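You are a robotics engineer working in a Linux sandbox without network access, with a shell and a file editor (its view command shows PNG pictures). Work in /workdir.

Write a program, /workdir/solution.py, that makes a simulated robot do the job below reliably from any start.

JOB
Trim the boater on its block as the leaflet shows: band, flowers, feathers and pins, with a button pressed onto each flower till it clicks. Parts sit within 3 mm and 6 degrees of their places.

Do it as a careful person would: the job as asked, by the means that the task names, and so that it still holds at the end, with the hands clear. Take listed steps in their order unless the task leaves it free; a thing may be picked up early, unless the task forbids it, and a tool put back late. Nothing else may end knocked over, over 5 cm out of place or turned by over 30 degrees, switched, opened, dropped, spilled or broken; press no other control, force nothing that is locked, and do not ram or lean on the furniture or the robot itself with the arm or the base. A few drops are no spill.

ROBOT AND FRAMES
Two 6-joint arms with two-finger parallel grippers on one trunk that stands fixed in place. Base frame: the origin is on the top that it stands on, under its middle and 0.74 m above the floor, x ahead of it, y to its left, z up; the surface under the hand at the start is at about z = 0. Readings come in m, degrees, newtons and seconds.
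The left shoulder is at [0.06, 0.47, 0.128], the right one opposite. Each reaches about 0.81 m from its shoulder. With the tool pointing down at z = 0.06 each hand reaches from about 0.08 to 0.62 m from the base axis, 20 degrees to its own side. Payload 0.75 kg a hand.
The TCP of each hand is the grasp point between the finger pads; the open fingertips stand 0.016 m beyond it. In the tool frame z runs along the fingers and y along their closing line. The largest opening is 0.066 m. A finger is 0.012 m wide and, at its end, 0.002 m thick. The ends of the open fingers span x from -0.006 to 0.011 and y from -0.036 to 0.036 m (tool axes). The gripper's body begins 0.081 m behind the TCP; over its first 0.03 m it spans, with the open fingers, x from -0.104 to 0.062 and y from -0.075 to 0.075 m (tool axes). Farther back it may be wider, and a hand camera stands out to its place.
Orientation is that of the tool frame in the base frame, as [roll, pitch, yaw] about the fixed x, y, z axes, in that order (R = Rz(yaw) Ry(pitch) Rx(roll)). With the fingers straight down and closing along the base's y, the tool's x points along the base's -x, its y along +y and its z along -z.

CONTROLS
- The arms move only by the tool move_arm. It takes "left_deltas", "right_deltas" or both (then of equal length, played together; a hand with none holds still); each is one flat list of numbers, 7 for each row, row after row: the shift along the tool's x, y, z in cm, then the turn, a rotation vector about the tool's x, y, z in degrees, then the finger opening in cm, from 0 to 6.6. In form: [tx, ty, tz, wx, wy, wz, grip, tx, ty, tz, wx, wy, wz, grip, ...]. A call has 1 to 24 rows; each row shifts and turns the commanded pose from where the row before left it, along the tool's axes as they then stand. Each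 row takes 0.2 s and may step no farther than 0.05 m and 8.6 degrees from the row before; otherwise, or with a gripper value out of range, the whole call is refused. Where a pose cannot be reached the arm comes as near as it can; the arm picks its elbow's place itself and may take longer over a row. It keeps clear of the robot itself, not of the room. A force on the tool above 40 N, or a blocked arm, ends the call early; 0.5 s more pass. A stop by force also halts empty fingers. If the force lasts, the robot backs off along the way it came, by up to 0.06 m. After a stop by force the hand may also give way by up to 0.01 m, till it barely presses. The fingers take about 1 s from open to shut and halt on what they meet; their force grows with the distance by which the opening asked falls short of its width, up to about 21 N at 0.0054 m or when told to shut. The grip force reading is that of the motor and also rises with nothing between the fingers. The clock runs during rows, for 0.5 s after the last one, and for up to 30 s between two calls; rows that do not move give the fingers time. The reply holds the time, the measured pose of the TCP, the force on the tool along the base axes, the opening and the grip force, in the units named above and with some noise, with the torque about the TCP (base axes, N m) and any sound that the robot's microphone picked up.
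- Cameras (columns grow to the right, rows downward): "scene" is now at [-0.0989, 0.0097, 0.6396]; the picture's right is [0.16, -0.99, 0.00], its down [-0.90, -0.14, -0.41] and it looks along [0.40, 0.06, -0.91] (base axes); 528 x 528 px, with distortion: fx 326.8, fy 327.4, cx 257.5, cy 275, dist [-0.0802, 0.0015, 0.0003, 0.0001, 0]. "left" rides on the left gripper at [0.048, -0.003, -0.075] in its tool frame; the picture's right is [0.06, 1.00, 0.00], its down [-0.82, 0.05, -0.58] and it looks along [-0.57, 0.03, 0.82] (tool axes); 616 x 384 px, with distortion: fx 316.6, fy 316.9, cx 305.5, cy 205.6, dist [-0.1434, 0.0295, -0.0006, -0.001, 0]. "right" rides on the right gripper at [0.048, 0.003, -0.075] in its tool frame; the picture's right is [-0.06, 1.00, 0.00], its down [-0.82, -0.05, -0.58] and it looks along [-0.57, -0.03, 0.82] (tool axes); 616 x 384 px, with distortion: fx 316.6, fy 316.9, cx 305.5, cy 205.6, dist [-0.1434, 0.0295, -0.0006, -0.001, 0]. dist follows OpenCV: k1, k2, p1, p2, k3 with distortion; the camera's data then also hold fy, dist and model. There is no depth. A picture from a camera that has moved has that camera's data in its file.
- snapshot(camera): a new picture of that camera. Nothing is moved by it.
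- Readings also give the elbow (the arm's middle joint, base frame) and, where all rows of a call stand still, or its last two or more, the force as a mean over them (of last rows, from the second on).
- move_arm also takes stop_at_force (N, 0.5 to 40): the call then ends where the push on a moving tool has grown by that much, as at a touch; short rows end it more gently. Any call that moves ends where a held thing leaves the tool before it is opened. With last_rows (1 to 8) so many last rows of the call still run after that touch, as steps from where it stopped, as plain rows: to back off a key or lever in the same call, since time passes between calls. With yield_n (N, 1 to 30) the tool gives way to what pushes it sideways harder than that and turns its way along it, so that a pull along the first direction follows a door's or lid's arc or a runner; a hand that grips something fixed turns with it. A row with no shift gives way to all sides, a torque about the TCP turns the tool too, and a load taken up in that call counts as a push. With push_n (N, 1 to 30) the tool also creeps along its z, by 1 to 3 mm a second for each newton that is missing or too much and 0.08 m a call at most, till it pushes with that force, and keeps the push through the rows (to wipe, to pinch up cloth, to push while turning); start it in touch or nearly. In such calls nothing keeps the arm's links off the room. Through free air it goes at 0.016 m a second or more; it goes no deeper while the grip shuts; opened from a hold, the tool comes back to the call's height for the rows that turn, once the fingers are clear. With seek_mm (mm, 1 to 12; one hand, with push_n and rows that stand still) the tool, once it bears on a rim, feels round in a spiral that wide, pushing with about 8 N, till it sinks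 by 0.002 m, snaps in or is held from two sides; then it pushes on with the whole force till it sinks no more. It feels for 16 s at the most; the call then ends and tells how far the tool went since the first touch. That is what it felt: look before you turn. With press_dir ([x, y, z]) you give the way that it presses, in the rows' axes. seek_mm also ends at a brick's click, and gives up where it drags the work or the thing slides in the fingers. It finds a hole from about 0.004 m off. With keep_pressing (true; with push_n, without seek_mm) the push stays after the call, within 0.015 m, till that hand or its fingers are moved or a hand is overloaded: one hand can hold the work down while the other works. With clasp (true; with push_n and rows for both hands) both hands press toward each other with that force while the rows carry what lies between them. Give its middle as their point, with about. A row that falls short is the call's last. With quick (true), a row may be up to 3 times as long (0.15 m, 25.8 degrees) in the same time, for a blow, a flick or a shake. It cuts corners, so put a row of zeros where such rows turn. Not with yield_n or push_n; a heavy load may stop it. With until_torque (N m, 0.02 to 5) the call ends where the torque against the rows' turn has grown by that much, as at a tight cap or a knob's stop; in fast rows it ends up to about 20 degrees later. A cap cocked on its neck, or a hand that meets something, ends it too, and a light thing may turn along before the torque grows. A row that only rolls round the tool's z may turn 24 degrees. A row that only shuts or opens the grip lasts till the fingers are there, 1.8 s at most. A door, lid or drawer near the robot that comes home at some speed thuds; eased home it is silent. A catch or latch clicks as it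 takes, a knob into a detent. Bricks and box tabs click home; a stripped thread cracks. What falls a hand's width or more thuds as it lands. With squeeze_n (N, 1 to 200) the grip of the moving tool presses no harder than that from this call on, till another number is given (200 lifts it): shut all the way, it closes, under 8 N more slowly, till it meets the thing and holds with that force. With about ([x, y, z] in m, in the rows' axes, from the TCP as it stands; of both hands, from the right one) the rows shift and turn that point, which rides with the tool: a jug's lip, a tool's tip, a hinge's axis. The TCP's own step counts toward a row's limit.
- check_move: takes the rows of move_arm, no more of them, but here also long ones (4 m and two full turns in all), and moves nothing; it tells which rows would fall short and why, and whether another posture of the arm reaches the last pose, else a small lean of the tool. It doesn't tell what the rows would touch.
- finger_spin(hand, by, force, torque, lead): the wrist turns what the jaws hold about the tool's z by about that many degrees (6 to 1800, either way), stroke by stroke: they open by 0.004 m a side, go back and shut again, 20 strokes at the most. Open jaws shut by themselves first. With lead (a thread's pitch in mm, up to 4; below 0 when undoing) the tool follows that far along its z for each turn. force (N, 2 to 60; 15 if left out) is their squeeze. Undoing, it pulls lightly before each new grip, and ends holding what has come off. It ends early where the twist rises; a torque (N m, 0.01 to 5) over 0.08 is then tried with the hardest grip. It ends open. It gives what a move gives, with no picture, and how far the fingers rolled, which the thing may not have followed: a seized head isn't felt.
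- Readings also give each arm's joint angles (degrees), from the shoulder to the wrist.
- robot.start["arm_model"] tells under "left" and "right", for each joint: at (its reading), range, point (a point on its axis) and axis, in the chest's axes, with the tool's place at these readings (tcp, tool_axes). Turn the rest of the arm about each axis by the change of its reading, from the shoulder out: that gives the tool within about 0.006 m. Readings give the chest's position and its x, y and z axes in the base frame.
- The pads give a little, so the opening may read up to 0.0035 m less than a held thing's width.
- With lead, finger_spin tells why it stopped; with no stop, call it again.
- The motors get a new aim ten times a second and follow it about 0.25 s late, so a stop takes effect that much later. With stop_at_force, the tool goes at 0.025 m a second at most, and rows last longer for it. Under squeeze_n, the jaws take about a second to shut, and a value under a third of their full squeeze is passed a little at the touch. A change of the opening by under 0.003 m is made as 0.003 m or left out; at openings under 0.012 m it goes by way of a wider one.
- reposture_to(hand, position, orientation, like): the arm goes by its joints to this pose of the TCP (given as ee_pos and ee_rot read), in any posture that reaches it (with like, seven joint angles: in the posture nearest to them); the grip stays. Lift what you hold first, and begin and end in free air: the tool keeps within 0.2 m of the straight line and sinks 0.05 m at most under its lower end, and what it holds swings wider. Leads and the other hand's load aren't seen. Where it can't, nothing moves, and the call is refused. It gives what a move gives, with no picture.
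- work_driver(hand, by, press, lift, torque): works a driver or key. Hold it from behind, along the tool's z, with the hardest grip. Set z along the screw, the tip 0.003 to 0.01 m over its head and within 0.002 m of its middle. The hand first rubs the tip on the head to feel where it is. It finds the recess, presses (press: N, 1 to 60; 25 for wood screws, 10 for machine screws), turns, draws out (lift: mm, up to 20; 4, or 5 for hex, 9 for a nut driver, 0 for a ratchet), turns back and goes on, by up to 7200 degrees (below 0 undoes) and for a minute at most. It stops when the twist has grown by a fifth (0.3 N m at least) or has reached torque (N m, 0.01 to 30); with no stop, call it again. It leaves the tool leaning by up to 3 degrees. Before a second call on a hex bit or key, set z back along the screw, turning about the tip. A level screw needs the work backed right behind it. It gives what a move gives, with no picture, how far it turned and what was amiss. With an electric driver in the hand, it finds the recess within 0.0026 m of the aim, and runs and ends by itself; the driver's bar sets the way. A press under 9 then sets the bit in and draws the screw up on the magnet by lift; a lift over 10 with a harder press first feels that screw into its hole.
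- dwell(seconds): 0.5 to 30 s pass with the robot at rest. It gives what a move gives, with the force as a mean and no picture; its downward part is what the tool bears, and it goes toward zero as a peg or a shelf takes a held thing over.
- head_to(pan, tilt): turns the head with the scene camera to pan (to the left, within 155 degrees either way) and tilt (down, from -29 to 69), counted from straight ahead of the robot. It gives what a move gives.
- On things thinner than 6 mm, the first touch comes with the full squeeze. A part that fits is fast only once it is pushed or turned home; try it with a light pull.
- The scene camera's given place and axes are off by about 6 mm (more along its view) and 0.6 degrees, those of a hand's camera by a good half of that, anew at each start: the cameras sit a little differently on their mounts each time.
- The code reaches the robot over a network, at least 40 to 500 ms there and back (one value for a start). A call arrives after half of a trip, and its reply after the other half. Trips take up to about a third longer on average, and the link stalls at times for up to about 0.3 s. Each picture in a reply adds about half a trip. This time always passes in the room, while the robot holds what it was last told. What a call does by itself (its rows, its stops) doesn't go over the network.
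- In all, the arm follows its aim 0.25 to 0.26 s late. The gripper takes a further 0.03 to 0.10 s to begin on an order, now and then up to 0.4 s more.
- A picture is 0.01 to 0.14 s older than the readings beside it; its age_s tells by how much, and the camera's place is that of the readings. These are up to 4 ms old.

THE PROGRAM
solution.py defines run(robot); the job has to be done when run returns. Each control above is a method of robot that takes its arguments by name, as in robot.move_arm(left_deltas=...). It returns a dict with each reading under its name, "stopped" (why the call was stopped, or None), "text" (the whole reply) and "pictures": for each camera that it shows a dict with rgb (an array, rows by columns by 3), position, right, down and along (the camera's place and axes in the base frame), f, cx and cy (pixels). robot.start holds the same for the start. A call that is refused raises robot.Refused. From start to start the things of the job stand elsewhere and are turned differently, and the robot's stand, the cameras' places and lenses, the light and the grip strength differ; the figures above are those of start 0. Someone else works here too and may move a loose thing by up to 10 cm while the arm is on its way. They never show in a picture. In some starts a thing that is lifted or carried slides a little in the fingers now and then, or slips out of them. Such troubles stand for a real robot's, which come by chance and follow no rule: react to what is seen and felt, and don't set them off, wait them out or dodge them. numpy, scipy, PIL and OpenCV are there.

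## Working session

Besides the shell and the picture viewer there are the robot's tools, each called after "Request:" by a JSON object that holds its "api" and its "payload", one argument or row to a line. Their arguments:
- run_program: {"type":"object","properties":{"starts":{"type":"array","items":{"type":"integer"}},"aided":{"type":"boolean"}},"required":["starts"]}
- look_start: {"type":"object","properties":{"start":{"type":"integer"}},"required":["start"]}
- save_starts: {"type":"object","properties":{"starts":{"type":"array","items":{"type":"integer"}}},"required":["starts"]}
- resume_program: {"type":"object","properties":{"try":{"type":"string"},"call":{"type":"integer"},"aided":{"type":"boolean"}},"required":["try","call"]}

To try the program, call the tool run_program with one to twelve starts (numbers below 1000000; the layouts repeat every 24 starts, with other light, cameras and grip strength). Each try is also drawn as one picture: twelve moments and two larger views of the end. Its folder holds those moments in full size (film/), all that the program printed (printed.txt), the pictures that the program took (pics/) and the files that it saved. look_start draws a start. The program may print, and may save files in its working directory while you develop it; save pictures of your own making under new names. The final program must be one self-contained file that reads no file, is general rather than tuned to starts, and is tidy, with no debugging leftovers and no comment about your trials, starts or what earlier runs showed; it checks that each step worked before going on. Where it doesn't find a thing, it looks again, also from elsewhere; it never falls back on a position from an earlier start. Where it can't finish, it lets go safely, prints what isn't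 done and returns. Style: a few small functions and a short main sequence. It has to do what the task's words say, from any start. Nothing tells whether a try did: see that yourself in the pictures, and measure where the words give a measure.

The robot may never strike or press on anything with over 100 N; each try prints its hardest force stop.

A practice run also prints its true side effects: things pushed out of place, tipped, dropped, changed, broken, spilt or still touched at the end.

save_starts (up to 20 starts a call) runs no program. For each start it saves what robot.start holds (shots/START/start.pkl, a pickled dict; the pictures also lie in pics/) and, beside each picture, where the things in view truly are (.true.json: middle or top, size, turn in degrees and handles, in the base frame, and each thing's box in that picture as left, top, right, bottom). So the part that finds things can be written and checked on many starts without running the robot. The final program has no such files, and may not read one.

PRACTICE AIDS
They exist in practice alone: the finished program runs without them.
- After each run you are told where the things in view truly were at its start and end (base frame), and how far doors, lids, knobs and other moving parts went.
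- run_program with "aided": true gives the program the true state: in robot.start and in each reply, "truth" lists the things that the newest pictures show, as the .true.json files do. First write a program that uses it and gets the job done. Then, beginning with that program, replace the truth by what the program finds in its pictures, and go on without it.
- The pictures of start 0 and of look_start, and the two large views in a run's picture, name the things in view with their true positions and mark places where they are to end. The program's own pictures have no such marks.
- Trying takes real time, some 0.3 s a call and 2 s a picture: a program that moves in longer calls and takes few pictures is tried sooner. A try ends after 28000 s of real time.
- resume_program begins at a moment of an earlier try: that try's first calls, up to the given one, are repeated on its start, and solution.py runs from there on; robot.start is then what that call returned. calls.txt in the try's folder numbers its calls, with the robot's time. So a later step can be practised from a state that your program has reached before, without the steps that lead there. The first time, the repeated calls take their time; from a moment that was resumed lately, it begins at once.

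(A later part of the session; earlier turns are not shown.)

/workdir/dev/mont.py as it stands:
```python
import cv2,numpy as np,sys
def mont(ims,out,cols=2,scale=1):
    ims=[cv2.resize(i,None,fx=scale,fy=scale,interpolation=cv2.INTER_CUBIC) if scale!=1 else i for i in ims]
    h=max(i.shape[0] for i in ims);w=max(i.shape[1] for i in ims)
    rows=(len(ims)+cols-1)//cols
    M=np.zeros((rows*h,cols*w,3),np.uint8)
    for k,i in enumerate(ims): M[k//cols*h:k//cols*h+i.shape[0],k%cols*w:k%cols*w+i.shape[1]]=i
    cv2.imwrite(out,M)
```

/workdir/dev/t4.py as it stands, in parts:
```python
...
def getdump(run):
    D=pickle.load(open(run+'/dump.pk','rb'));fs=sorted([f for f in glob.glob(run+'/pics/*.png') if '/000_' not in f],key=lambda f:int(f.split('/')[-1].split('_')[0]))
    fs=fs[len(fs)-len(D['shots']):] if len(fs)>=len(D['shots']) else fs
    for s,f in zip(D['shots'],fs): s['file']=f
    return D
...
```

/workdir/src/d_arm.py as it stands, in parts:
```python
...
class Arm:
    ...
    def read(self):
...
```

```bash
cd /workdir && cat src/c_shapes.py src/d_arm.py
```

```text
# ---------------------------------------------------------------- shapes

def oval(a, b, z, x=0.0, y=0.0):
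    t = np.linspace(0, 2 * np.pi, int(10 * np.sqrt(max(a, b))) + 4, endpoint=False)
    return np.c_[x + a * np.cos(t), y + b * np.sin(t), np.full(len(t), z)]


def lathe(*profile, x=0.0, y=0.0):
    """A round piece from pairs of radius and height."""
    return np.vstack([oval(r, r, z, x, y) for r, z in profile])


def block(x, y, z, pitch=1e3):
    """A grid of points that fills the box with these ranges."""
    axes = [np.linspace(a, b, int(abs(b - a) / pitch) + 2) for a, b in (x, y, z)]
    return np.stack(np.meshgrid(*axes), -1).reshape(-1, 3)


def petals(at, radius, turned, *heights):
    angles = np.radians(np.arange(0, 360, 60) + turned)
    return [oval(0.85 * at, 0.85 * at, heights[0])] + [
        lathe(*((radius, z) for z in heights), x=at * np.cos(a), y=at * np.sin(a)) for a in angles]


# An obstacle: a box or an upright oval cylinder, by its ranges in the frame of its owner.
Solid = namedtuple('Solid', 'x y z round', defaults=[False])


def post(radius, bottom, top):
    return Solid((-radius, radius), (-radius, radius), (bottom, top), True)


def distance(solid, points):
    ranges = np.array(solid[:3], float)
    half = (ranges[:, 1] - ranges[:, 0]) / 2
    away = abs(points - ranges.mean(1))
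    beyond = away - half
    if solid.round:
        flat = away[..., :2] + 1e-6
        beyond[..., 0] = norm(flat, axis=-1) * (1 - 1 / norm(flat / half[:2], axis=-1))
        beyond[..., 1] = -1e3
    return norm(np.maximum(beyond, 0), axis=-1) + np.minimum(beyond.max(-1), 0)


BRIGHT, DARK, NOT_BLUE = (1 / 3,) * 3, (-1 / 3,) * 3, (0, 0, -1)

# The hat's frame lies on the table, x away from the robot. Each flower's colour names its peg.
BRIM_TOP, PEG_TOP = 25.0, 44.3
PEGS = {'red': (-60.6, 88.3), 'yellow': (-95.7, 34.2), 'pink': (-95.7, -34.2), 'blue': (-60.6, -88.3)}
CROWN = np.vstack([oval(70, 80, BRIM_TOP), oval(68, 78, 82), oval(65, 75, 88)])
HAT_SOLIDS = [Solid((-127, 127), (-137, 137), (0, BRIM_TOP), True), Solid((-69, 69), (-79, 79), (0, 88), True)]

# The band's x points at its bow. Pins and feathers have their origin where they rest on a rim.
BAND_TOP, TUBE_X, TUBE_Y = 26.0, 95.1, 19.0
TUBES = [(x, y) for x in (TUBE_X, -TUBE_X) for y in (TUBE_Y, -TUBE_Y)]
BAND_SOLIDS = [Solid((-85, 85), (-75, 75), (0, BAND_TOP), True), Solid((82, 108), (-33, 33), (0, BAND_TOP)),
               Solid((-101, -82), (-25, 25), (0, BAND_TOP))]
BAND = [Layer(DARK, [oval(3.75, 3.75, BAND_TOP, *t) for t in TUBES]),
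        Layer(ANY, [oval(5.6, 5.6, BAND_TOP, *t) for t in TUBES]),
        Layer(HIDES, [block(*s[:3]) for s in BAND_SOLIDS[1:]]),
        Layer(BRIGHT, [oval(81.9, 71.8, 25.3), oval(81.9, 71.8, 0)], hole=True),
        Layer(DARK, [np.vstack([oval(84.8, 74.6, 25.3), oval(84.8, 74.6, 0)])])]
FLOWER_TOP = 11.0
FLOWER = [Layer(DARK, [oval(3.1, 3.1, FLOWER_TOP)]), Layer(ANY, petals(10.2, 5.6, 0, FLOWER_TOP)),
          Layer(ANY, petals(13.7, 8, 30, 8.1)), Layer(ANY, petals(14.8, 8.6, 0, 4, 0))]
BUTTON = [Layer(NOT_BLUE, [lathe((8.3, 0), (9, 2), (9, 8), (8, 11.5), (4, 13.5), (0.5, 14))])]
PEARL = lathe(*((7.4 * np.cos(t), 33.2 + 8.4 * np.sin(t)) for t in np.linspace(-1.4, 1.4, 11)))
SHAFT = lathe((1, -21), (2, -18), (2, 0))
PIN = [Layer(ANY, [PEARL]), Layer(NOT_BLUE, [lathe((2.9, 0), (2.9, 28)), lathe((4.9, 0), (4.9, 2.6))]),
       Layer(ANY, [SHAFT])]
VANE = np.array([[s * w, 8 * ((z - 20) / 84) ** 2, z] for s in (1, -1) for w, z in
                 ((1, 22), (8, 35), (12, 48), (13.5, 62), (12, 78), (7.5, 93), (0.5, 104))])
FEATHER = [Layer(ANY, [VANE]), Layer(DARK, [lathe((5, 0), (5, 16), (2, 20))]), Layer(ANY, [SHAFT])]


def peg_piece(colour):
    x, y = PEGS[colour]
    return lathe((2.4, BRIM_TOP), (2.4, PEG_TOP - 2.4), (1.7, PEG_TOP - 0.7), (0.3, PEG_TOP), x=x, y=y)


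def hat_shape(bare=PEGS):
    return [Layer(HIDES, [CROWN]), Layer(NOT_BLUE, [peg_piece(c) for c in bare]),
            Layer((1, 0, 0), [oval(125.1, 135, BRIM_TOP)])]


def mirrored(points, width):
    """Both fingers' copies of one finger's points, in the tool's frame."""
    return [(points + [0, width / 2, 0]) * [1, sign, 1] for sign in (1, -1)]


FINGER_TIP = np.array([[13.9, 16.7, -16], [8.14, 0.13, 16.4], [-1.85, -0.12, 15.3], [-13.4, 3.1, -16]])
FINGER_ROOT = np.array([FINGER_TIP[0], FINGER_TIP[3], [14, 0, -16], [18, 24, -30], [25, 26, -60],
                        [25, 0, -60], [-24, 3, -45]])
FINGER = np.vstack([block((np.interp(z, (-80, -16, 16), (-25, -13.5, -3)), np.interp(z, (-80, -16, 16), (25, 14, 9))),
                          (0, np.interp(z, (-80, -30, -16, 16), (26, 24, 17, 2.5))), (z, z), 14)
                    for z in (16, 8, 0, -8, -16, -28, -42, -58, -74)])
GRIPPER = np.vstack([np.unique(FINGER[:0], axis=0), block((-32, 32), (-75, 75), (-111, -81), 26),
                     block((-104, -32), (-38, 38), (-140, -96), 26), block((35, 64), (-22, 22), (-110, -66), 23),
                     block((-35, 35), (-35, 35), (-230, -140), 46)])
FINGER = np.unique(FINGER, axis=0)
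PADS = shift(3, 0, 10)


def finger_pieces(width):
    return mirrored(FINGER_TIP, width), mirrored(FINGER_ROOT, width)


def finger_shape(width):
    tips, roots = finger_pieces(width)
    return [Layer(HIDES, roots), Layer(DARK, tips)]


def squashed(shape, direction, ratio):
    S = np.eye(3) + (ratio - 1) * np.outer(direction, direction)
    return [layer._replace(pieces=[piece @ S for piece in layer.pieces]) for layer in shape]


# ---------------------------------------------------------------- things and arms

class Trouble(Exception):
    """A step did not work out; it may be tried again."""


class Thing:
    """Something with a believed pose: on the table, or riding on a carrier (an arm or a thing)."""

    def __init__(self, cell, name, shape, solids):
        self.belief, self.name, self.shape, self.solids = cell.belief, name, shape, solids
        self.cloud = np.vstack([block(*s[:3], 30) if not s.round else
                                np.vstack([oval(s.x[1], s.y[1], z)[::3] for z in np.linspace(*s.z, 3)])
                                for s in solids])
        self.carrier = self.pivot = self.offset = None
        self.done = False
        cell.things[name] = self

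    def put(self, T, sigma, carrier=None, pivot=None):
        """Believe it at T, give or take sigma about a pivot in the carrier's frame."""
        local = inv(carrier.pose()) @ T if carrier else T
        self.carrier, self.pivot = carrier, local if pivot is None else pivot
        self.offset = inv(self.pivot) @ local
        self.belief.fade(self.name, sigma)

    def local(self):
        return self.pivot @ from_step(self.belief[self.name]) @ self.offset

    def pose(self):
        return self.carrier.pose() @ self.local() if self.carrier else self.local()


FRICTION = np.array([0.08, 0.7, 0.38, 0.1, 0.1, 0.1])      # how far each joint trails its command
STIFFNESS = np.array([43, 280, 230, 10, 37, 10]) * 17.45     # N mm per degree
PLAY = (0.5,) * 3 + (0.1,) * 3                            # what the model of its errors leaves over


class Arm:
    """Moves the true tool pose: it undoes the believed errors of the readings and joint friction."""

    def __init__(self, cell, side):
        self.cell, self.belief, self.side = cell, cell.belief, side
        self.belief.fade(side, (2,) * 6 + (6,) * 3 + (3.5,) * 3 + (0.4,) * 3)
        self.belief.fade(side + ' play', PLAY)
        self.q = None
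        self.read()
        self.command, self.opening = links(side, self.q)[1], 66.0
        self.drag, self.sag = np.zeros(6), np.zeros(6)

    def read(self):
        reply = self.cell.reply
        T = shift(*np.multiply(reply[self.side + '_ee_pos'], 1000))
        T[:3, :3] = Rotation.from_euler('xyz', reply[self.side + '_ee_rot'], degrees=True).as_matrix()
        q = joints(self.side, T)
        if self.q is not None:
            self.belief.fade(self.side + ' play', PLAY, np.exp(-norm(q - self.q) / 40))
        self.q, self.width = q, 1000 * reply[self.side + '_gripper_width']

    def pose(self, q=None):
        error = self.belief[self.side]
        tool = links(self.side, (self.q if q is None else q) + error[:6])[1]
        return shift(*error[6:9]) @ tool @ from_step(self.belief[self.side + ' play'])

    def aim(self, T):
        """The joint readings at which the tool truly has the pose T."""
        error = self.belief[self.side]
        return joints(self.side, shift(*-error[6:9]) @ T @ from_step(-self.belief[self.side + ' play'])) - error[:6]

    def reaches(self, T):
        return joint_margin(self.aim(T))

    def mount(self):
        s = SIDE[self.side]
        return (shift(48, -3 * s, -74.7) @ turn('z', 90 - 3.45 * s) @ turn('x', -35.1)
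                @ from_step(self.belief[self.side][9:]))

    def load(self):
        return next((t for t in self.cell.things.values() if t.carrier is self), None)

    def look(self):
        picture = self.cell.robot.snapshot(camera=self.side)['pictures'][self.side]
        tips, roots = finger_pieces(self.width)
        return View(self.side, picture, lambda: self.pose() @ self.mount(),
                    [apply(inv(self.mount()), p) for p in tips + roots])

    def send(self, poses, **options):
        """Command these poses, in rows that the robot accepts; True if no call was stopped."""
        rows = []
        for T in poses:
            whole = to_step(inv(self.command) @ T)
            for left in range(int(max(norm(whole[:3]) / 48, norm(whole[3:]) / 8.3)) + 1, 0, -1):
                step = to_step(inv(self.command) @ T) / left
                self.command = self.command @ from_step(step)
                rows.append([*step[:3] / 10, *step[3:], self.opening / 10])
        for first in range(0, len(rows), 24):
            deltas = [float(v) for row in rows[first:first + 24] for v in row]
            self.cell.note(self.cell.robot.move_arm(**{self.side + '_deltas': deltas}, **options))
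            if self.cell.reply['stopped']:
                self.command, self.drag, self.sag = links(self.side, self.q)[1], np.zeros(6), np.zeros(6)
                return False
        return True

    def follow(self, path, free=True, push=0.0, **options):
        """Take the joints along a path, bearing down with `push` newtons. In free air, learn from
        where they come to rest."""
        poses, before = [], self.q
        tips = place(self.pose(self.q + np.vstack([np.zeros(6), np.eye(6)])) @ PADS)
        strain = push * np.degrees(tips[0, 2] - tips[1:, 2]) / STIFFNESS
        for q in path:
            self.drag = np.clip(self.drag + (q - before) / 0.2, -1, 1)
            poses.append(links(self.side, q + self.sag + self.drag * FRICTION + strain)[1])
            before = q
        went = self.send(poses + poses[-1:], **options)
        if went and free:
            self.sag = np.clip(self.sag + before - self.q, -3, 3)
        return went

    def line(self, T, pace=25, **options):
        """Move straight to T, by `pace` millimetres a row."""
        start = self.pose()
        step = to_step(inv(start) @ T)
        count = int(max(norm(step[:3]) / pace, norm(step[3:]) / 6)) + 1
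        return self.follow([self.aim(start @ from_step(step * (k + 1) / count)) for k in range(count)], **options)

    def miss(self, T):
        return to_step(inv(T) @ self.pose())

    def descend(self, T, tip=place(PADS), within=0.5):
        """Come down to T with the point `tip` of the tool on course. The heavy joints stick, so
        they only ever sink, and the last corrections are left to the wrist."""
        for _ in range(14):
            now = self.pose()
            at, wrist = apply(now, [tip, (0, 0, -HAND)])
            error = apply(T, [tip])[0] - at
            height, aside = -error[2], norm(error[:2])
            if height < 0.8 and aside < within:
                return
            drop = max(0, height if height < 3.5 else min(height / 2, 20))
            if height > 9 or aside > 4:
                self.line(shift(0, 0, height - drop) @ T, 8)
            else:
                swing = 0.85 * np.degrees([-error[1], error[0], 0]) / (at - wrist)[2]
                self.line(shift(*wrist - [0, 0, drop]) @ from_step(np.r_[0, 0, 0, swing]) @ shift(*-wrist) @ now, 3)

    def sink(self, depth):
        """Go straight down by depth, giving up where something resists; return what is left."""
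        start = self.pose()
        for step in np.linspace(0, depth, int(depth / 4) + 2)[1:]:
            self.line(shift(0, 0, -step) @ start, 2, free=False)
            sunk = start[2, 3] - self.pose()[2, 3]
            if step - sunk > 5:
                break
        return depth - sunk

    def grip(self, opening, **options):
        self.opening = float(np.clip(opening, 0, 66))
        self.send([self.command] * 3, **options)

    def clearance(self, path, skip=(), width=None, load=None):
        """The least gap between the arm with its load and the room, for each set of joint angles."""
        path = np.atleast_2d(path)
        fingers = mirrored(FINGER, max(self.width, self.opening) if width is None else width)
        held = self.load()
        load = apply(held.local(), held.cloud) if held and load is None else load
        points = apply(self.pose(path), np.vstack([GRIPPER, *fingers] + ([] if load is None else [load])))
        forearm = apply(links(self.side, path)[0], [[x, 0, 0] for x in range(0, 301, 60)])
        skip = (*skip, held, self)
        return np.minimum(self.cell.room(points, skip).min(1), self.cell.room(forearm, skip).min(1) - 45)

    def travel(self, T, gap=20):
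        """Go to T through free air, by the joints."""
        start, goal = self.q, self.aim(T)
        if joint_margin(goal) < -2:
            raise Trouble(f'the {self.side} arm cannot reach there')
        ends, best, corners = self.clearance([start, goal]) - 2, -np.inf, None
        for vias in self.detours(start, goal):
            way = [start, *vias, goal]
            path = np.vstack([self.leg(a, b) for a, b in zip(way, way[1:])])
            along = np.cumsum(norm(np.diff(place(self.pose(np.vstack([start, path]))), axis=0), axis=1))
            slack = np.clip(np.minimum(along, along[-1] - along) / 70 - 0.5, 0, 1)
            least = np.minimum(np.where(along < along[-1] / 2, *ends), gap)
            spare = (self.clearance(path) - least - slack * (gap - least)).min()
            if spare > best:
                best, corners = spare, way
            if best > -1:
                break
        if best < -gap / 2:
            raise Trouble(f'the {self.side} arm finds no free way')
        for a, b in zip(corners, corners[1:]):
            if not self.follow(self.leg(a, b, 38, 7.5)):
                raise Trouble(f'the {self.side} arm was stopped: {self.cell.reply["stopped"]}')
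        if norm(self.miss(T)[:3]) > 25:
            raise Trouble(f'the {self.side} arm did not get there')

    def leg(self, a, b, pace=15, swing=5):
        """Joint angles from a to b, so close that the tool steps no farther than pace and swing."""
        poses = links(self.side, np.linspace(a, b, 9))[1]
        steps = np.array([to_step(T) for T in inv(poses[:-1]) @ poses[1:]])
        count = int(8 * max(norm(steps[:, :3], axis=1).max() / pace, norm(steps[:, 3:], axis=1).max() / swing)) + 1
        return np.linspace(a, b, count + 1)[1:]

    def detours(self, start, goal):
        """Ever wider ways between two postures: straight, over the top, then at random."""
        yield []
        rng = np.random.default_rng(0)
        for height in (110, 150, 190, 230):
            yield [self.raised(q, height) for q in (start, goal)]
        for spread in np.linspace(0.2, 1, 50):
            height = rng.uniform(120, 260)
            middle = start + rng.uniform(0.2, 0.8) * (goal - start) + spread * rng.normal(0, (20, 15, 15, 10, 10, 30))
            yield [self.raised(q, height) for q in (start, middle, goal)]

    def raised(self, q, height):
        """A posture with the tool at least that high, drawn in as far as the reach demands."""
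        T = self.pose(q)
        T[2, 3] = max(T[2, 3], height)
        inward = (place(shoulder(self.side)) - place(T)) * [1, 1, 0]
        options = [self.aim(shift(*share * inward) @ T) for share in np.arange(0, 0.4, 0.04)]
        best = next((o for o in options if o[2] > 25), options[-1])
        best[3:] += 360 * np.round((q - best)[3:] / 360)
        return np.clip(best, *JOINT_RANGE.T)


ROBOT_SOLIDS = [post(48, 0, 30), Solid((-130, 28), (-30, 30), (0, 700))] + [
    Solid((-150, 135), sorted((395 * s, 545 * s)), (0, 25)) for s in (1, -1)] + [
    Solid((10, 110), sorted((420 * s, 520 * s)), (0, 190), True) for s in (1, -1)]
HAND_SOLIDS = [Solid((-104, 64), (-75, 75), (-240, -66)), Solid((-20, 20), (-55, 55), (-66, 16))]
FOREARM_SOLIDS = [Solid((-40, 340), (-40, 40), (-40, 40))]
FAR = 80.0


class Cell:
    """The robot, its two arms and what is known of the things on the table."""

    def __init__(self, robot):
        self.robot, self.reply, self.belief, self.things = robot, robot.start, Belief(), {}
        self.belief.fade('scene', (5, 5, 8, 0.6, 0.6, 0.6))
        self.arms = {side: Arm(self, side) for side in SIDE}

    def note(self, reply):
        self.reply = reply
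        for arm in self.arms.values():
            arm.read()

    def see(self, view, thing, least=0.5, shape=None):
        """Refine the belief with what a view shows of a thing; return the share that was found."""
        def hidden(points, eye):
            rays = (eye - points) / norm(eye - points, axis=1, keepdims=True)
            probes = points[:, None] + np.geomspace(4, 150, 14)[:, None] * rays[:, None]
            return (self.room(probes, (thing, *[a for a in self.arms.values() if a.side == view.camera])) < -1.5).any(1)
        return fit(self.belief, view, shape or thing.shape, thing.pose, least, hidden)

    def room(self, points, skip=()):
        """Distance from points to the nearest obstacle, the table and the other arm included."""
        owners = [(np.eye(4), ROBOT_SOLIDS)]
        owners += [(t.pose(), t.solids) for t in self.things.values() if t.pivot is not None and t not in skip]
        for arm in self.arms.values():
            if arm not in skip:
                owners += [(arm.pose(), HAND_SOLIDS), (links(arm.side, arm.q)[0], FOREARM_SOLIDS)]
        flat = points.reshape(-1, 3)
        gaps = np.minimum(flat[:, 2] + 12, FAR)
        for T, solids in owners:
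            local = apply(inv(T), flat)
            for solid in solids:
                low, high = np.transpose(solid[:3])
                near = np.flatnonzero((local[:, 2] < high[2] + FAR) & (local[:, 1] > low[1] - FAR)
                                      & (local[:, 1] < high[1] + FAR) & (local[:, 0] > low[0] - FAR))
                if len(near):
                    gaps[near] = np.minimum(gaps[near], distance(solid, local[near]))
        return gaps.reshape(points.shape[:-1])
```

```bash
cd /workdir && cat dev/mk.sh dev/hook.py dev/x0.py dev/x1.py dev/t4.py dev/t2.py
```

```text
#!/bin/bash
# mk.sh extra.py : development build
cd /workdir; cat src/[a-d]_*.py "$@" dev/hook.py > solution.py

# ======== development hooks
import pickle, os, time as _time, traceback
np.set_printoptions(precision=1, suppress=True, linewidth=200)
class Spy:
    def __init__(s, robot): s.r=robot; s.start=robot.start; s.Refused=robot.Refused; s.log=[]; s.n=0; s.truth=robot.start.get('truth'); s.last=robot.start
    def __getattr__(s, name):
        f=getattr(s.r,name)
        def call(**kw):
            out=f(**kw); s.n+=1
            if out.get('truth'): s.truth=out['truth']
            if 'time' in out: s.last=out
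            s.log.append((s.n,name,kw,{k:v for k,v in out.items() if k not in ('pictures',)}))
            extra=[l for l in out['text'].split('\n') if not l.startswith(('time','left','right','chest','head','taken','truth'))]
            if out.get('stopped') or (extra and name!='check_move' and name!='snapshot'): print('  [%d] %s'%(s.n,name),out.get('stopped'),' | '.join(extra)[:300])
            return out
        return call
def true(spy,name,near=None):
    c=[t for t in spy.truth or [] if name in t['name']]
    if near is not None: c.sort(key=lambda t:norm(np.array(t['centre'])*1e3-near))
    return (np.array(c[0]['centre'])*1e3,c[0]['yaw'],c[0]['tilt']) if c else None
SHOTS=[]
_look=Arm.look
def look(self):
    v=_look(self); c=self.cell
    SHOTS.append(dict(n=c.robot.n,side=self.side,view=v,q={s:a.q for s,a in c.arms.items()},width=self.width,truth=c.robot.truth)); v.shot=SHOTS[-1]; v.shot['fits']=[]
    return v
Arm.look=look
_fit=fit
def fit(belief,view,shape,pose,least=0.5,hidden=None):
    T0=inv(view.pose())@pose(); s=_fit(belief,view,shape,pose,least,hidden)
    if hasattr(view,'shot'):
        view.shot['fits'].append(dict(shape=[tuple(l) for l in shape],before=T0,after=inv(view.pose())@pose(),share=s,least=least,world=pose())); view.shot['cam']=view.pose(); view.shot['covers']=view.covers
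    return s
def dump(spy):
    for s in SHOTS:
        v=s.pop('view'); s.update(focus=v.focus,middle=v.middle,dist=v.dist)
    pickle.dump(dict(log=spy.log,shots=SHOTS),open('dump.pk','wb'))
_run=run
def run(robot):
    spy=Spy(robot)
    try: _run(spy)
    except Exception: traceback.print_exc(file=__import__('sys').stdout)
    print('calls',spy.n,'pictures',len(SHOTS),'time',spy.last['time']); dump(spy)
FLAT=lambda xy,yaw:(xy,xy,0.01,0.01,0.01,yaw)
HELD=(1.5,0.7,1.5,1,3,2)
def setup(robot):
    c=Cell(robot);T={t['name']:t for t in robot.start['truth']}
    P=lambda n:np.array(T[n]['centre'])*1e3*[1,1,0]
    hat=Thing(c,'hat',hat_shape(),HAT_SOLIDS);hat.put(shift(*P('plain boater')),FLAT(.01,.01))
    b=Thing(c,'band',BAND,BAND_SOLIDS);b.put(shift(*P('navy hat band'))@turn('z',T['navy hat band']['yaw'])@shift(-3.5),FLAT(3,2))
    for col in PEGS:
        n=col+' felt flower';Thing(c,col,FLOWER,[post(23,0,11)]).put(shift(*P(n))@turn('z',T[n]['yaw']),FLAT(3,2))
    k=0
    for t in robot.start['truth']:
        p=np.array(t['centre'])*1e3*[1,1,0]
        if 'button' in t['name']: Thing(c,f'button{k}',BUTTON,[post(9,0,14)]).put(shift(*p),FLAT(3,.01));k+=1
    H=shift(*P('feather holder'))@turn('z',T['feather holder']['yaw'])
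    Thing(c,'holder',[],[Solid((-100,100),(-25,25),(0,28))]).put(H,FLAT(3,2))
    for n,x in (('green',-75),('purple',-25)): Thing(c,n,FEATHER,[post(5,0,20),Solid((-14,14),(-2,9),(20,104))]).put(H@shift(x,0,28),(3,3,.3,1,1,3))
    for n,x in (('pin1',25),('pin2',75)): Thing(c,n,PIN,[post(7.5,0,42)]).put(H@shift(x,0,28),(3,3,.3,1,1,.01))
    L=shift(*P('leaflet'))@turn('z',T['leaflet']['yaw']+90)
    Thing(c,'leaflet',[],[Solid((0,100),(-210,210),(0,300))]).put(L@shift(-96)@turn('y',25),FLAT(.01,.01))
    Thing(c,'rear',[],[Solid((175,400),(140,450),(0,270))]).put(hat.pose(),FLAT(.01,.01))
    return c
def park(arm): arm.travel(hand_pose((250,490*SIDE[arm.side],240),0))
def vantage(point,dist,yaw,tilt,ray=18):
    R=hand_pose((0,0,0),yaw,tilt);d=np.array([48,0,-75])+dist*np.array([-np.sin(np.radians(ray)),0,np.cos(np.radians(ray))])
    return shift(*point)@R@shift(*-d)
def see(arm,thing=None,least=.5,hat=True):
    c=arm.cell;v=arm.look();h=c.things['hat']
    sh=c.see(v,h,.6) if hat else 0
    if thing:
        p0=thing.pose();s=c.see(v,thing,least,squashed(FLOWER,thing.local()[1,:3],(arm.width+1)/44.7) if thing.name in PEGS and thing.carrier else None)
        t=true(c.robot,{'band':'band','button':'button','pin':'pin'}.get(thing.name.rstrip('0123456789'),thing.name),place(thing.pose()))
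        print(' see',c.robot.n,arm.side,thing.name,'hat %.2f it %.2f'%(sh,s),'mv',to_step(inv(p0)@thing.pose()),'at',to_step(thing.pose()),'true',*(t or ()))
    return v
def calib(arm):
    c=arm.cell;p=place(c.things['hat'].pose())+[0,0,35];s=SIDE[arm.side]
    for k,(yaw,tilt,d) in enumerate(((-50*s,15,300),(10*s,10,270),(-100*s,30,250))):
        arm.travel(vantage(p,d,yaw,tilt,20));v=arm.look();T0=arm.pose()
        v.covers=[]
        sf=fit(c.belief,v,finger_shape(arm.width),arm.pose,.6)
        v.covers=[apply(inv(arm.mount()),q) for g in finger_pieces(arm.width) for q in g]
        sh=fit(c.belief,v,c.things['hat'].shape,c.things['hat'].pose,.6)
        print('calib',arm.side,'%.2f %.2f'%(sf,sh),to_step(inv(T0)@arm.pose()))

def pick(arm,thing,G,opening,lift=60,back=55,**kw):
    arm.grip(opening)
    arm.travel(shift(0,0,back)@thing.pose()@G);see(arm,thing)
    arm.descend(shift(0,0,20)@thing.pose()@G,within=3);see(arm,thing)
    T=thing.pose()@G;n=arm.cell.robot.n;arm.descend(T,within=.8);print(' settled',arm.miss(T),arm.cell.robot.n-n)
    arm.grip(0,**kw);arm.grip(0);print(' width',arm.width,arm.cell.reply[arm.side+'_grip_force'],arm.miss(T))
    thing.put(thing.pose(),HELD,arm,PADS)
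    T=arm.pose();arm.line(shift(0,0,10)@T,3);print(' lift',arm.miss(shift(0,0,10)@T));arm.line(shift(0,0,lift)@T,10);see(arm,thing);print(' width',arm.width)
def lower(arm,thing,goal,above,tip=0,err=(0,0),travel=True):
    tool=lambda dz:shift(*err,dz)@goal@inv(thing.local())
    tp=lambda:apply(thing.local(),[(0,0,tip)])[0]
    if travel: arm.travel(tool(above+30));see(arm,thing)
    arm.descend(tool(above+10),tp(),3);see(arm,thing)
    n=arm.cell.robot.n;arm.descend(tool(above),tp(),.4);print(' hover',to_step(inv(goal)@thing.pose()),arm.cell.robot.n-n)
    left=arm.sink(thing.pose()[2,3]-goal[2,3]+2);print(' lowered',left,to_step(inv(goal)@thing.pose()),arm.cell.reply[arm.side+'_wrist_force']);see(arm,thing,hat=False)
def release(arm,thing,extra=8,up=60):
    T=arm.pose();thing.put(thing.pose(),(1.5,1.5,1.5,1,1,1));arm.line(T,free=False);arm.grip(arm.width+extra,squeeze_n=200);arm.line(shift(0,0,up)@T,8);see(arm,thing)

def run(robot):
    c=setup(robot);L,R=c.arms['left'],c.arms['right'];th=c.things;hat=th['hat'].pose()
    park(L);calib(R);park(R);calib(L)
    band=th['band'];G=shift(-TUBE_X,0,8)@hand_pose((0,0,0),0)@shift(-3,0,-16)
    pick(L,band,G,64,100)
    goal=hat@shift(0,0,BRIM_TOP)@turn('z',-90)
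    lower(L,band,goal,66);release(L,band,12,90);park(L)
    for col,sq in (('pink',3),('blue',5)):
        f=th[col];peg=hat@shift(*PEGS[col],BRIM_TOP);yaw=np.degrees(np.arctan2(-PEGS[col][1],-PEGS[col][0]))
        rel=yaw-90+60*np.round(wrap(30-heading(f.pose())-(yaw-90))/60)
        G=hand_pose((0,0,1.5),rel)@shift(-3,0,-16)
        pick(R,f,G,60,squeeze_n=sq)
        goal=peg@turn('z',yaw-rel);lower(R,f,goal,22);release(R,f)
        b=th['button0' if col=='pink' else 'button1'];G=hand_pose((0,0,2),30)@shift(-3,0,-16)
        pick(R,b,G,36)
        goal=peg@shift(0,0,11)@turn('z',yaw-30);lower(R,b,goal,11)
        if col=='pink':
            for k in range(1,6):
                R.line(R.pose(),free=False,push=5*k);print(' press',5*k,to_step(inv(goal)@b.pose()),c.reply['right_wrist_force']);see(R,b,hat=False)
        release(R,b,8,25)
        if col=='blue':
            R.grip(0);T=peg@shift(0,0,25)@hand_pose((0,0,0),yaw)@shift(-3,0,-16);R.descend(shift(0,0,10)@T);print(R.sink(12))
            for k in range(1,6):
                R.line(R.pose(),free=False,push=5*k);print(' press',5*k,R.miss(T),c.reply['right_wrist_force']);see(R,b,hat=False)
            R.line(shift(0,0,60)@T);see(R,b)
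    park(R)
    # pins: pearl from above, then stem aslant
    for name,tube,G in (('pin2',2,hand_pose((0,0,31),0)@inv(PADS)),('pin1',3,hand_pose((0,0,16),0,35)@inv(PADS))):
        p=th[name];G=turn('z',-20-heading(p.pose()))@G
        pick(L,p,G,34,45)
        goal=band.pose()@shift(*TUBES[tube],BAND_TOP)@turn('z',heading(p.pose())+20)
        lower(L,p,goal,24,-21);release(L,p,14,50)
    f=th['purple'];G=hand_pose((0,3,65),180,0)@inv(PADS)
    pick(L,f,G,30,45,back=70,squeeze_n=8)
    T=L.pose();L.travel(hand_pose((250,100,200),0));see(L,f)
    R.grip(66);R.travel(vantage(place(f.pose())+[0,0,35],170,80,75,15));see(R,f)
    L.travel(hand_pose((250,100,200),-80));see(R,f);see(L,f)
    L.grip(0,squeeze_n=200);print(L.width);see(R,f);see(L,f)
exec(open('/workdir/dev/t1.py').read().split("def calibrate")[0])
def rundir(a): return sorted(glob.glob(f'/workdir/runs/*{a}'))[-1] if not a.startswith('runs') else a
def getdump(run):
    D=pickle.load(open(run+'/dump.pk','rb'));fs=sorted([f for f in glob.glob(run+'/pics/*.png') if '/000_' not in f],key=lambda f:int(f.split('/')[-1].split('_')[0]))
    fs=fs[len(fs)-len(D['shots']):] if len(fs)>=len(D['shots']) else fs
    for s,f in zip(D['shots'],fs): s['file']=f
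    return D
def shot_view(run,s):
    f=s['file']
    pic=dict(rgb=cv2.imdecode(s['jpg'],1) if 'jpg' in s else cv2.imread(f)[:,:,::-1],f=s['focus'][0],fy=s['focus'][1],cx=s['middle'][0],cy=s['middle'][1],dist=s['dist'])
    return View(s['side'],pic,lambda:s.get('cam',np.eye(4)),s.get('covers',()))
def shots(run,ns,out='pics/a.png',cols=3,crop=None,k=1,marks=True):
    D=getdump(run);ims=[]
    for s in D['shots']:
        if s['n'] not in ns: continue
        v=shot_view(run,s);im=big(v,k)
        for f in s['fits'] if marks else []: overlay(im,v,[Layer(*l) for l in f['shape']],v.pose()@f['after'],k,.8)
        if crop: im=im[crop[1]*k:crop[3]*k,crop[0]*k:crop[2]*k].copy()
        cv2.putText(im,str(s['n'])+' '+' '.join('%.2f'%f['share'] for f in s['fits']),(3,14),0,.5,(0,255,255),1);ims.append(im)
    mont(ims,out,cols)
def jointlog(run):
    D=getdump(run);st=pickle.load(open('/workdir/shots/0/start.pkl','rb'));cmd={};prev={};out=[]
    last=None
    for n,name,kw,r in D['log']:
        if name!='move_arm': continue
        for h in SIDE:
            if h+'_deltas' in kw:
                if h not in cmd: cmd[h]=reading(last or st,h);prev[h]=(joints(h,cmd[h]),)*2
                for row in np.reshape(kw[h+'_deltas'],(-1,7)): cmd[h]=cmd[h]@from_step(np.r_[row[:3]*10,row[3:6]])
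                if r['stopped']: cmd[h]=reading(r,h)
                qc,qr=joints(h,cmd[h]),joints(h,reading(r,h))
                out.append((n,h,qc-prev[h][0],qr-prev[h][1],qc-qr,qr,len(kw[h+'_deltas'])//7));prev[h]=(qc,qr)
        last=r
    return out
if __name__=='__main__':
    run=rundir(sys.argv[1]);ns=[int(x) for x in sys.argv[2].split(',')]
    shots(run,ns,cols=int(sys.argv[3]) if len(sys.argv)>3 else 3,crop=eval(sys.argv[4]) if len(sys.argv)>4 else None,k=int(sys.argv[5]) if len(sys.argv)>5 else 1,marks=len(sys.argv)<7)
exec(open('/workdir/dev/t1.py').read().split("if __name__")[0])
from scipy.spatial import cKDTree
import copy
def views_of(run,B0,H):
    out=[]
    for d in load(run):
        h=d['cam']
        if h=='scene': out.append(None);continue
        B=copy.deepcopy(B0);q=joints(h,reading(d['read'],h));B.fade(h+' play',[.5]*3+[.1]*3,0)
        def tool(h=h,q=q): e=B[h];return shift(*e[6:9])@links(h,q+e[:6])[1]@from_step(B[h+' play'])
        def m(h=h): return mount(h)@from_step(B[h][9:])
        w=d['read'][h+'_gripper_width']*1e3
        v=View(d['pic'],lambda:tool()@m(),[apply(inv(m()),p) for g in finger_pieces(w) for p in g])
        fit(B,v,hat_shape(),lambda:shift(*H),.7)
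        P=v.pose();v.pose=lambda P=P:P;out.append(v)
    return out
def shape_fit(items,G,free,reaches=(5,4,3,2,2,2),vs=(.6,.1),prior=3):
    """items: (view, f(G)->(shape,pose)); each item has its own small pose correction"""
    X=[np.zeros(6) for _ in items];G0=dict(G)
    def rel(i,G,x):
        v,f=items[i];sh,T=f(G);return sh,inv(v.pose()@from_step(x))@T
    def res(i,G,x,M):
        v=items[i][0];e=outline(v,*rel(i,G,x));uv=v.pixels(e.points)
        k=cKDTree(np.c_[uv,e.layers*100,e.normals*6]).query(M[1])[1]
        return ((M[0]-uv[k])*e.normals[k]).sum(1)
    for reach in reaches:
        S=np.eye(len(free))/prior**2;b=np.array([(G0[k]-G[k])/prior**2 for k in free]);st=[];allr=[]
        for i,(v,f) in enumerate(items):
            e=outline(v,*rel(i,G,X[i]))
            if len(e.points)<5: st.append(None);continue
            m,s=edge_offsets(v,e,reach);uv=v.pixels(e.points)
            M=(uv+m[:,None]*e.normals,np.c_[uv,e.layers*100,e.normals*6])
            w=np.sqrt(np.clip(s/.1-.3,0,1))/(1+(2*m/reach)**2)/.5*np.sqrt(min(1,80/len(m)))
            r=res(i,G,X[i],M);allr.append(r[s>.05])
            cl=lambda a:np.clip(a,-12,12)
            Jx=np.array([cl((r-res(i,G,X[i]+.03*u,M))/.03) for u in np.eye(6)]).T*w[:,None]
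            Jg=np.array([cl((r-res(i,{**G,k:G[k]+.05},X[i],M))/.05) for k in free]).T*w[:,None]
            Pi=np.diag(1/np.repeat(vs,3)**2);A=inv(Jx.T@Jx+Pi);Bm=Jx.T@Jg;g=Jx.T@(r*w)-Pi@X[i]
            S+=Jg.T@Jg-Bm.T@A@Bm;b+=Jg.T@(r*w)-Bm.T@A@g;st.append((A,Bm,g))
        dg=np.linalg.solve(S,b)
        for k,d in zip(free,dg):G[k]+=d
        for i,s in enumerate(st):
            if s:X[i]=X[i]+s[0]@(s[2]-s[1]@dg)
    sd=np.sqrt(np.diag(inv(S)))
    print(' '.join(f'{k}={G[k]:.2f}({s:.2f})' for k,s in zip(free,sd)),'| med',np.median(abs(np.concatenate(allr))).round(2))
    return X
def show(items,G,X,out,s=2,cols=3,pad=15,size=420):
    ims=[]
    for (v,f),x in zip(items,X):
        sh,T=f(G);P=v.pose();T=P@inv(P@from_step(x))@T
        uv=v.pixels(outline(v,sh,inv(P)@T).points);lo=np.maximum(uv.min(0)-pad,0);hi=np.minimum(uv.max(0)+pad,v.size)
        k=int(np.ceil(size/(hi-lo).max()));im=big(v,k);overlay(im,v,sh,T,k,1.3)
        im=im[int(lo[1]*k):int(hi[1]*k),int(lo[0]*k):int(hi[0]*k)];z=size/max(im.shape[:2])
        ims.append(cv2.resize(im,None,fx=z,fy=z,interpolation=cv2.INTER_AREA))
    mont(ims,out,cols)
if __name__=='__main__':
    B,V=calibrate('runs/006_start0',(292,20,0),False);print(B['left'],B['right'])
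    V6=[None]+[v[1] for v in V];V5=views_of('runs/005_start0',B,(292,20,0))
    for h,v,T,w,s in (V[0],V[22]):
        e=outline(v,finger_shape(w),inv(v.pose())@T);print(np.percentile(abs(edge_offsets(v,e,5)[0]),[50,90]))
    G=dict(a=67,b=77,a2=67,b2=77,r=4,z=88,z2=84)
    def crown(G):
        return [Layer(ANY,[np.vstack([oval(G['a'],G['b'],27.2),oval(G['a2'],G['b2'],G['z']-G['r']),oval(G['a2']-.3*G['r'],G['b2']-.3*G['r'],G['z']-.3*G['r']),oval(G['a2']-G['r'],G['b2']-G['r'],G['z'])])])],shift(292,20,0)
    it=[(v,crown) for v in V6[1:52:2]]+[(V5[10],crown),(V5[11],crown)]
    X=shape_fit(it,G,['a','b','a2','b2','r'],vs=(.2,.03));show(it[-4:],G,X[-4:],'pics/a.png',cols=2,size=600)
```

```bash
cd /workdir && ls runs/011_start0 runs/011_start0/film && tail -30 runs/011_start0/printed.txt && tail -8 runs/011_start0/calls.txt | cut -c1-600; cat dev/t1.py
```

```text
runs/011_start0:
calls.txt
dump.pk
film
film.png
pics
printed.txt
solution.py

runs/011_start0/film:
00_0s.png
01_29s.png
02_48s.png
03_72s.png
04_90s.png
05_119s.png
06_140s.png
07_173s.png
08_203s.png
09_251s.png
10_297s.png
11_356s.png
 see 261 right button1 hat 0.00 it 0.00 mv [-0. -0.  0.  0. -0. -0.] at [232.2 -67.8  35.8   0.2  -0.2  25.3] true [232. -69.  45.] 1.0 3
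 see 265 right button1 hat 0.95 it 0.00 mv [ 0.  0.  0.  0. -0. -0.] at [232.2 -67.8  35.8   0.2  -0.2  25.3] true [232. -69.  45.] 1.0 0
4.057402830002701
 press 5 [-2.7  0.4 -1.3 -0.2 -3.8  0.1] [-2.0, -5.3, 10.5]
 see 277 right button1 hat 0.00 it 0.00 mv [ 0.  0.  0.  0. -0. -0.] at [232.2 -67.8  35.8   0.2  -0.2  25.3] true [232. -68.  45.] 1.0 1
 press 10 [-2.6  0.5 -1.2 -0.2 -3.8 -0. ] [-0.1, -0.1, 16.7]
 see 279 right button1 hat 0.00 it 0.00 mv [ 0.  0.  0.  0. -0. -0.] at [232.2 -67.8  35.8   0.2  -0.2  25.3] true [232. -68.  45.] 1.0 1
  [280] move_arm None heard: snap
 press 15 [-2.3  0.2  0.  -0.2 -3.6  0.1] [-1.3, -0.9, 18.3]
 see 281 right button1 hat 0.00 it 0.00 mv [ 0.  0.  0.  0. -0. -0.] at [232.2 -67.8  35.8   0.2  -0.2  25.3] true [232. -69.  44.] 1.0 0
 press 20 [-2.4  0.2  0.  -0.2 -3.7  0.1] [0.7, 1.5, 27.4]
 see 283 right button1 hat 0.00 it 0.00 mv [ 0.  0.  0.  0. -0. -0.] at [232.2 -67.8  35.8   0.2  -0.2  25.3] true [232. -69.  44.] 1.0 0
 press 25 [-2.4  0.   0.  -0.2 -3.8  0. ] [-0.1, 0.8, 32.3]
 see 285 right button1 hat 0.00 it 0.00 mv [ 0.  0.  0.  0. -0. -0.] at [232.2 -67.8  35.8   0.2  -0.2  25.3] true [232. -69.  44.] 1.0 0
 see 287 right button1 hat 0.90 it 0.00 mv [ 0. -0.  0. -0. -0. -0.] at [232.2 -67.8  35.8   0.2  -0.2  25.3] true [232. -69.  44.] 1.0 0
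  [292] move_arm stopped in row 3 (left hand): the force on the tool passed its limit at 40 N (the readings are from after the stop); the commanded pose is now the measured one stops so far: 1, the hardest at 40 N | stopped in row 3 (left hand): the force on the tool passed its limit at 40 N (the readings are from after the stop); the commanded pose is now the measured one
Traceback (most recent call last):
  File "solution.py", line 844, in run
    try: _run(spy)
         ~~~~^^^^^
  File "solution.py", line 794, in run
    pick(L,p,G,34,45)
    ~~~~^^^^^^^^^^^^^
  File "solution.py", line 749, in pick
    arm.travel(shift(0,0,back)@thing.pose()@G);see(arm,thing)
    ~~~~~~~~~~^^^^^^^^^^^^^^^^^^^^^^^^^^^^^^^^
  File "solution.py", line 622, in travel
    raise Trouble(f'the {self.side} arm was stopped: {self.cell.reply["stopped"]}')
<run_path>.Trouble: the left arm was stopped: stopped in row 3 (left hand): the force on the tool passed its limit at 40 N (the readings are from after the stop); the commanded pose is now the measured one
calls 292 pictures 52 time 356.3
285 343.0 s snapshot
286 344.7 s move_arm
287 344.8 s snapshot
288 349.2 s move_arm
289 350.9 s move_arm
290 351.9 s move_arm
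291 354.8 s move_arm
292 356.3 s move_arm
import sys,glob,pickle,json,time
sys.path.append('/workdir/dev')
from mont import mont
for f in sorted(glob.glob('/workdir/src/[abc]_*.py')): exec(compile(open(f).read(),f,'exec'))
np.set_printoptions(precision=2,suppress=True,linewidth=200)
def load(d):
    fs=sorted(glob.glob(d+'/*.pkl'),key=lambda f:int(f.split('/')[-1].split('_')[0]))
    out=[]
    for f in fs:
        x=pickle.load(open(f,'rb'));x['cam']=f.split('_')[-1][:-4];x['file']=f;out.append(x)
    return out
def reading(r,h):
    T=shift(*np.array(r[h+'_ee_pos'])*1e3);T[:3,:3]=Rotation.from_euler('xyz',r[h+'_ee_rot'],degrees=True).as_matrix();return T
def mount(h): return shift(48,-3*SIDE[h],-74.7)@turn('z',90-3.45*SIDE[h])@turn('x',-35.1)
def big(view,s=1): return cv2.resize(view.rgb[:,:,::-1].astype(np.uint8),None,fx=s,fy=s,interpolation=cv2.INTER_CUBIC)
def dots(im,uv,col=(0,0,255),s=1,r=1):
    for u,v in np.reshape(uv,(-1,2)):
        if abs(u)<5000 and abs(v)<5000: cv2.circle(im,(int(((u+.5)*s-.5)*16),int(((v+.5)*s-.5)*16)),int(r*16),col,-1,cv2.LINE_AA,4)
def overlay(im,view,shape,T,s=1,r=1):
    e=outline(view,shape,inv(view.pose())@T)
    if len(e.points)==0: return
    m,st=edge_offsets(view,e,2);ok=(st>.05)&(abs(m)<1.2);uv=view.pixels(e.points)
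    dots(im,uv[ok],(0,255,0),s,r);dots(im,uv[~ok],(0,0,255),s,r)
def calibrate(run,H,verbose=True):
    D=load(run);B=Belief();hat=shift(*H);views=[]
    for h in SIDE:
        B.fade(h,[2]*6+[8]*3+[3.5]*3+[.4]*3);B.fade(h+' play',[.5]*3+[.1]*3)
    for i,d in enumerate(D):
        h=d['cam']
        if h=='scene': continue
        q=joints(h,reading(d['read'],h))
        B.fade(h+' play',[.5]*3+[.1]*3,0.2)
        def tool(h=h,q=q): e=B[h];return shift(*e[6:9])@links(h,q+e[:6])[1]@from_step(B[h+' play'])
        def m(h=h): return mount(h)@from_step(B[h][9:])
        w=d['read'][h+'_gripper_width']*1e3
        v=View(d['pic'],lambda:tool()@m(),[apply(inv(m()),p) for g in finger_pieces(w) for p in g])
        t=time.time();T0=tool();first=not any(x[0]==h for x in views)
        sf=fit(B,v,finger_shape(w),tool) if first else 0
        v.covers=[apply(inv(m()),p) for g in finger_pieces(w) for p in g]
        s=fit(B,v,hat_shape(),lambda:hat)
        if verbose: print(i,h,'%.2f %.2f'%(sf,s),to_step(inv(T0)@tool()),'%.2fs'%(time.time()-t))
        P=v.pose();v.pose=lambda P=P:P
        views.append((h,v,tool(),w,s))
    return B,views
if __name__=='__main__':
    B,V=calibrate('runs/006_start0',(292,20,0));print(B['left'],B['right'])
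    ims=[]
    for h,v,T,w,s in V[0:2]+V[22:24]:
        im=big(v);overlay(im,v,hat_shape(),shift(292,20,0));overlay(im,v,finger_shape(w),T)
        for c in v.covers:
            cv2.polylines(im,[v.pixels(silhouette(c)[0]).astype(np.int32)],True,(255,128,0))
        ims.append(im)
    mont(ims,'pics/a.png',2)
```

View /workdir/runs/011_start0/film.png

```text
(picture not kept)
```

```bash
cd /workdir && cat > /tmp/q.py <<'E'
exec(open('/workdir/dev/t4.py').read().split("if __name__")[0])
D=getdump('runs/011_start0')
for n,name,kw,r in D['log'][-5:]:
    print(n,name,{k:(np.round(np.reshape(v,(-1,7)),1)) for k,v in kw.items() if 'deltas' in k})
    print(r['text'])
E
python3 /tmp/q.py | cut -c1-300 | grep -v truth | tail -90
```

```text
right_wrist_torque: [-0.1, -0.21, 0.0]
right_gripper_width: 0.0
right_grip_force: 15.9
right_joint angles: [-8.5, -32.0, 0.0, 116.8, 2.9, 95.0, -6.1]
right_elbow: [-0.047, -0.4539, 0.414]
left joints allow a turn about the tool's z of: [160.0, -180.0]
chest position: [-0.0001, -0.0001, 0.1279]
chest axes: [[1.0, 0.0, 0.0], [0.0, 1.0, 0.0], [0.0, 0.0, 1.0]]
head pan, tilt: [8.9, 66.0]
290 move_arm {'left_deltas': array([[ 0.3,  0.1,  0.1, -0.1,  0.2, -0.2,  3.4],
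       [ 0. , -0. ,  0. ,  0. ,  0. ,  0. ,  3.4]])}
time: 351.9
left_ee_pos: [0.2432, 0.4938, 0.2416]
left_ee_rot: [179.1, 0.5, -179.3]
left_wrist_force: [4.0, 0.6, 2.5]
left_wrist_torque: [-0.03, -0.15, 0.01]
left_gripper_width: 0.0342
left_grip_force: 0.2
left_joint angles: [-6.5, -33.4, 0.0, 117.7, -0.8, 95.2, -5.9]
left_elbow: [-0.055, 0.4571, 0.411]
right_ee_pos: [0.2503, -0.4884, 0.2417]
right_ee_rot: [177.2, 0.6, 177.7]
right_wrist_force: [4.4, 0.3, 1.9]
right_wrist_torque: [-0.07, -0.16, -0.03]
right_gripper_width: 0.0
right_grip_force: 16.3
right_joint angles: [-8.5, -32.0, 0.0, 116.8, 2.9, 95.0, -6.1]
right_elbow: [-0.0478, -0.454, 0.414]
left joints allow a turn about the tool's z of: [160.0, -180.0]
chest position: [-0.0001, -0.0001, 0.1279]
chest axes: [[1.0, 0.0, 0.0], [0.0, 1.0, 0.0], [0.0, 0.0, 1.0]]
head pan, tilt: [8.9, 66.0]
291 move_arm {'left_deltas': array([[-2.7, -1.4, -0. , -0. ,  0.4,  2.3,  3.4],
       [-2.1, -1.6,  0. , -0.1, -0. ,  2.1,  3.4],
       [-2. , -1.9,  0.1, -0.1, -0.1,  2.1,  3.4],
       [-2. , -2.1,  0.3, -0.1, -0.1,  2.1,  3.4],
       [-1.9, -2.3,  0.4, -0.1, -0.1,  2.1,  3.4],
       [-1.7, -2.6,  0.5, -0.1, -0.1,  2.1,  3.4],
       [-1.6, -2.8,  0.7, -0.1, -0.1,  2.1,  3.4],
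       [-1.4, -3. ,  0.8, -0.1, -0.1,  2.1,  3.4],
       [-1.2, -3.2,  0.9, -0.1, -0.1,  2.1,  3.4],
       [-1. , -3.4,  1.1, -0.1, -0.1,  2.1,  3.4],
       [ 0. ,  0. ,  0. , -0. ,  0. , -0. ,  3.4]])}
time: 354.8
left_ee_pos: [0.3696, 0.2381, 0.1854]
left_ee_rot: [177.8, -0.8, 159.9]
left_wrist_force: [-5.7, 5.4, -1.7]
left_wrist_torque: [0.09, 0.22, -0.02]
left_gripper_width: 0.0342
left_grip_force: 0.1
left_joint angles: [37.8, 6.6, 0.0, 89.9, -1.8, 84.9, 17.8]
left_elbow: [0.1342, 0.4129, 0.4191]
right_ee_pos: [0.25, -0.4885, 0.2416]
right_ee_rot: [177.2, 0.5, 177.7]
right_wrist_force: [4.7, -0.1, 0.9]
right_wrist_torque: [-0.11, -0.16, -0.02]
right_gripper_width: 0.0
right_grip_force: 16.4
right_joint angles: [-8.5, -32.1, 0.0, 116.9, 2.9, 95.0, -6.1]
right_elbow: [-0.0478, -0.454, 0.414]
left joints allow a turn about the tool's z of: [190.0, -150.0]
chest position: [-0.0001, -0.0001, 0.1279]
chest axes: [[1.0, 0.0, 0.0], [0.0, 1.0, 0.0], [0.0, 0.0, 1.0]]
head pan, tilt: [8.9, 66.0]
292 move_arm {'left_deltas': array([[ 0.1,  0.3,  3.3,  0.8, -0.2,  0.1,  3.4],
       [ 0.2, -0. ,  3.3,  0. ,  0. ,  0.1,  3.4],
       [ 0. ,  0. ,  0. ,  0. , -0. , -0. ,  3.4]])}
time: 356.3
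left_ee_pos: [0.3832, 0.2311, 0.1581]
left_ee_rot: [180.0, 7.3, 158.9]
left_wrist_force: [-2.6, 2.3, -0.9]
left_wrist_torque: [-0.17, -0.33, -0.04]
left_gripper_width: 0.0342
left_grip_force: 0.0
left_joint angles: [37.5, 4.9, 0.0, 97.7, -2.1, 70.4, 16.9]
left_elbow: [0.1271, 0.418, 0.422]
right_ee_pos: [0.2499, -0.4885, 0.2415]
right_ee_rot: [177.2, 0.5, 177.7]
right_wrist_force: [0.0, -0.1, -0.2]
right_wrist_torque: [-0.06, -0.03, 0.0]
right_gripper_width: 0.0
right_grip_force: 16.6
right_joint angles: [-8.5, -32.1, 0.0, 116.9, 2.9, 95.0, -6.1]
right_elbow: [-0.0478, -0.454, 0.414]
left joints allow a turn about the tool's z of: [190.0, -150.0]
chest position: [-0.0001, -0.0001, 0.1279]
chest axes: [[1.0, -0.0001, 0.0], [0.0001, 1.0, 0.0], [0.0, 0.0, 1.0]]
head pan, tilt: [8.9, 66.0]
stops so far: 1, the hardest at 40 N
stopped in row 3 (left hand): the force on the tool passed its limit at 40 N (the readings are from after the stop); the commanded pose is now the measured one
```

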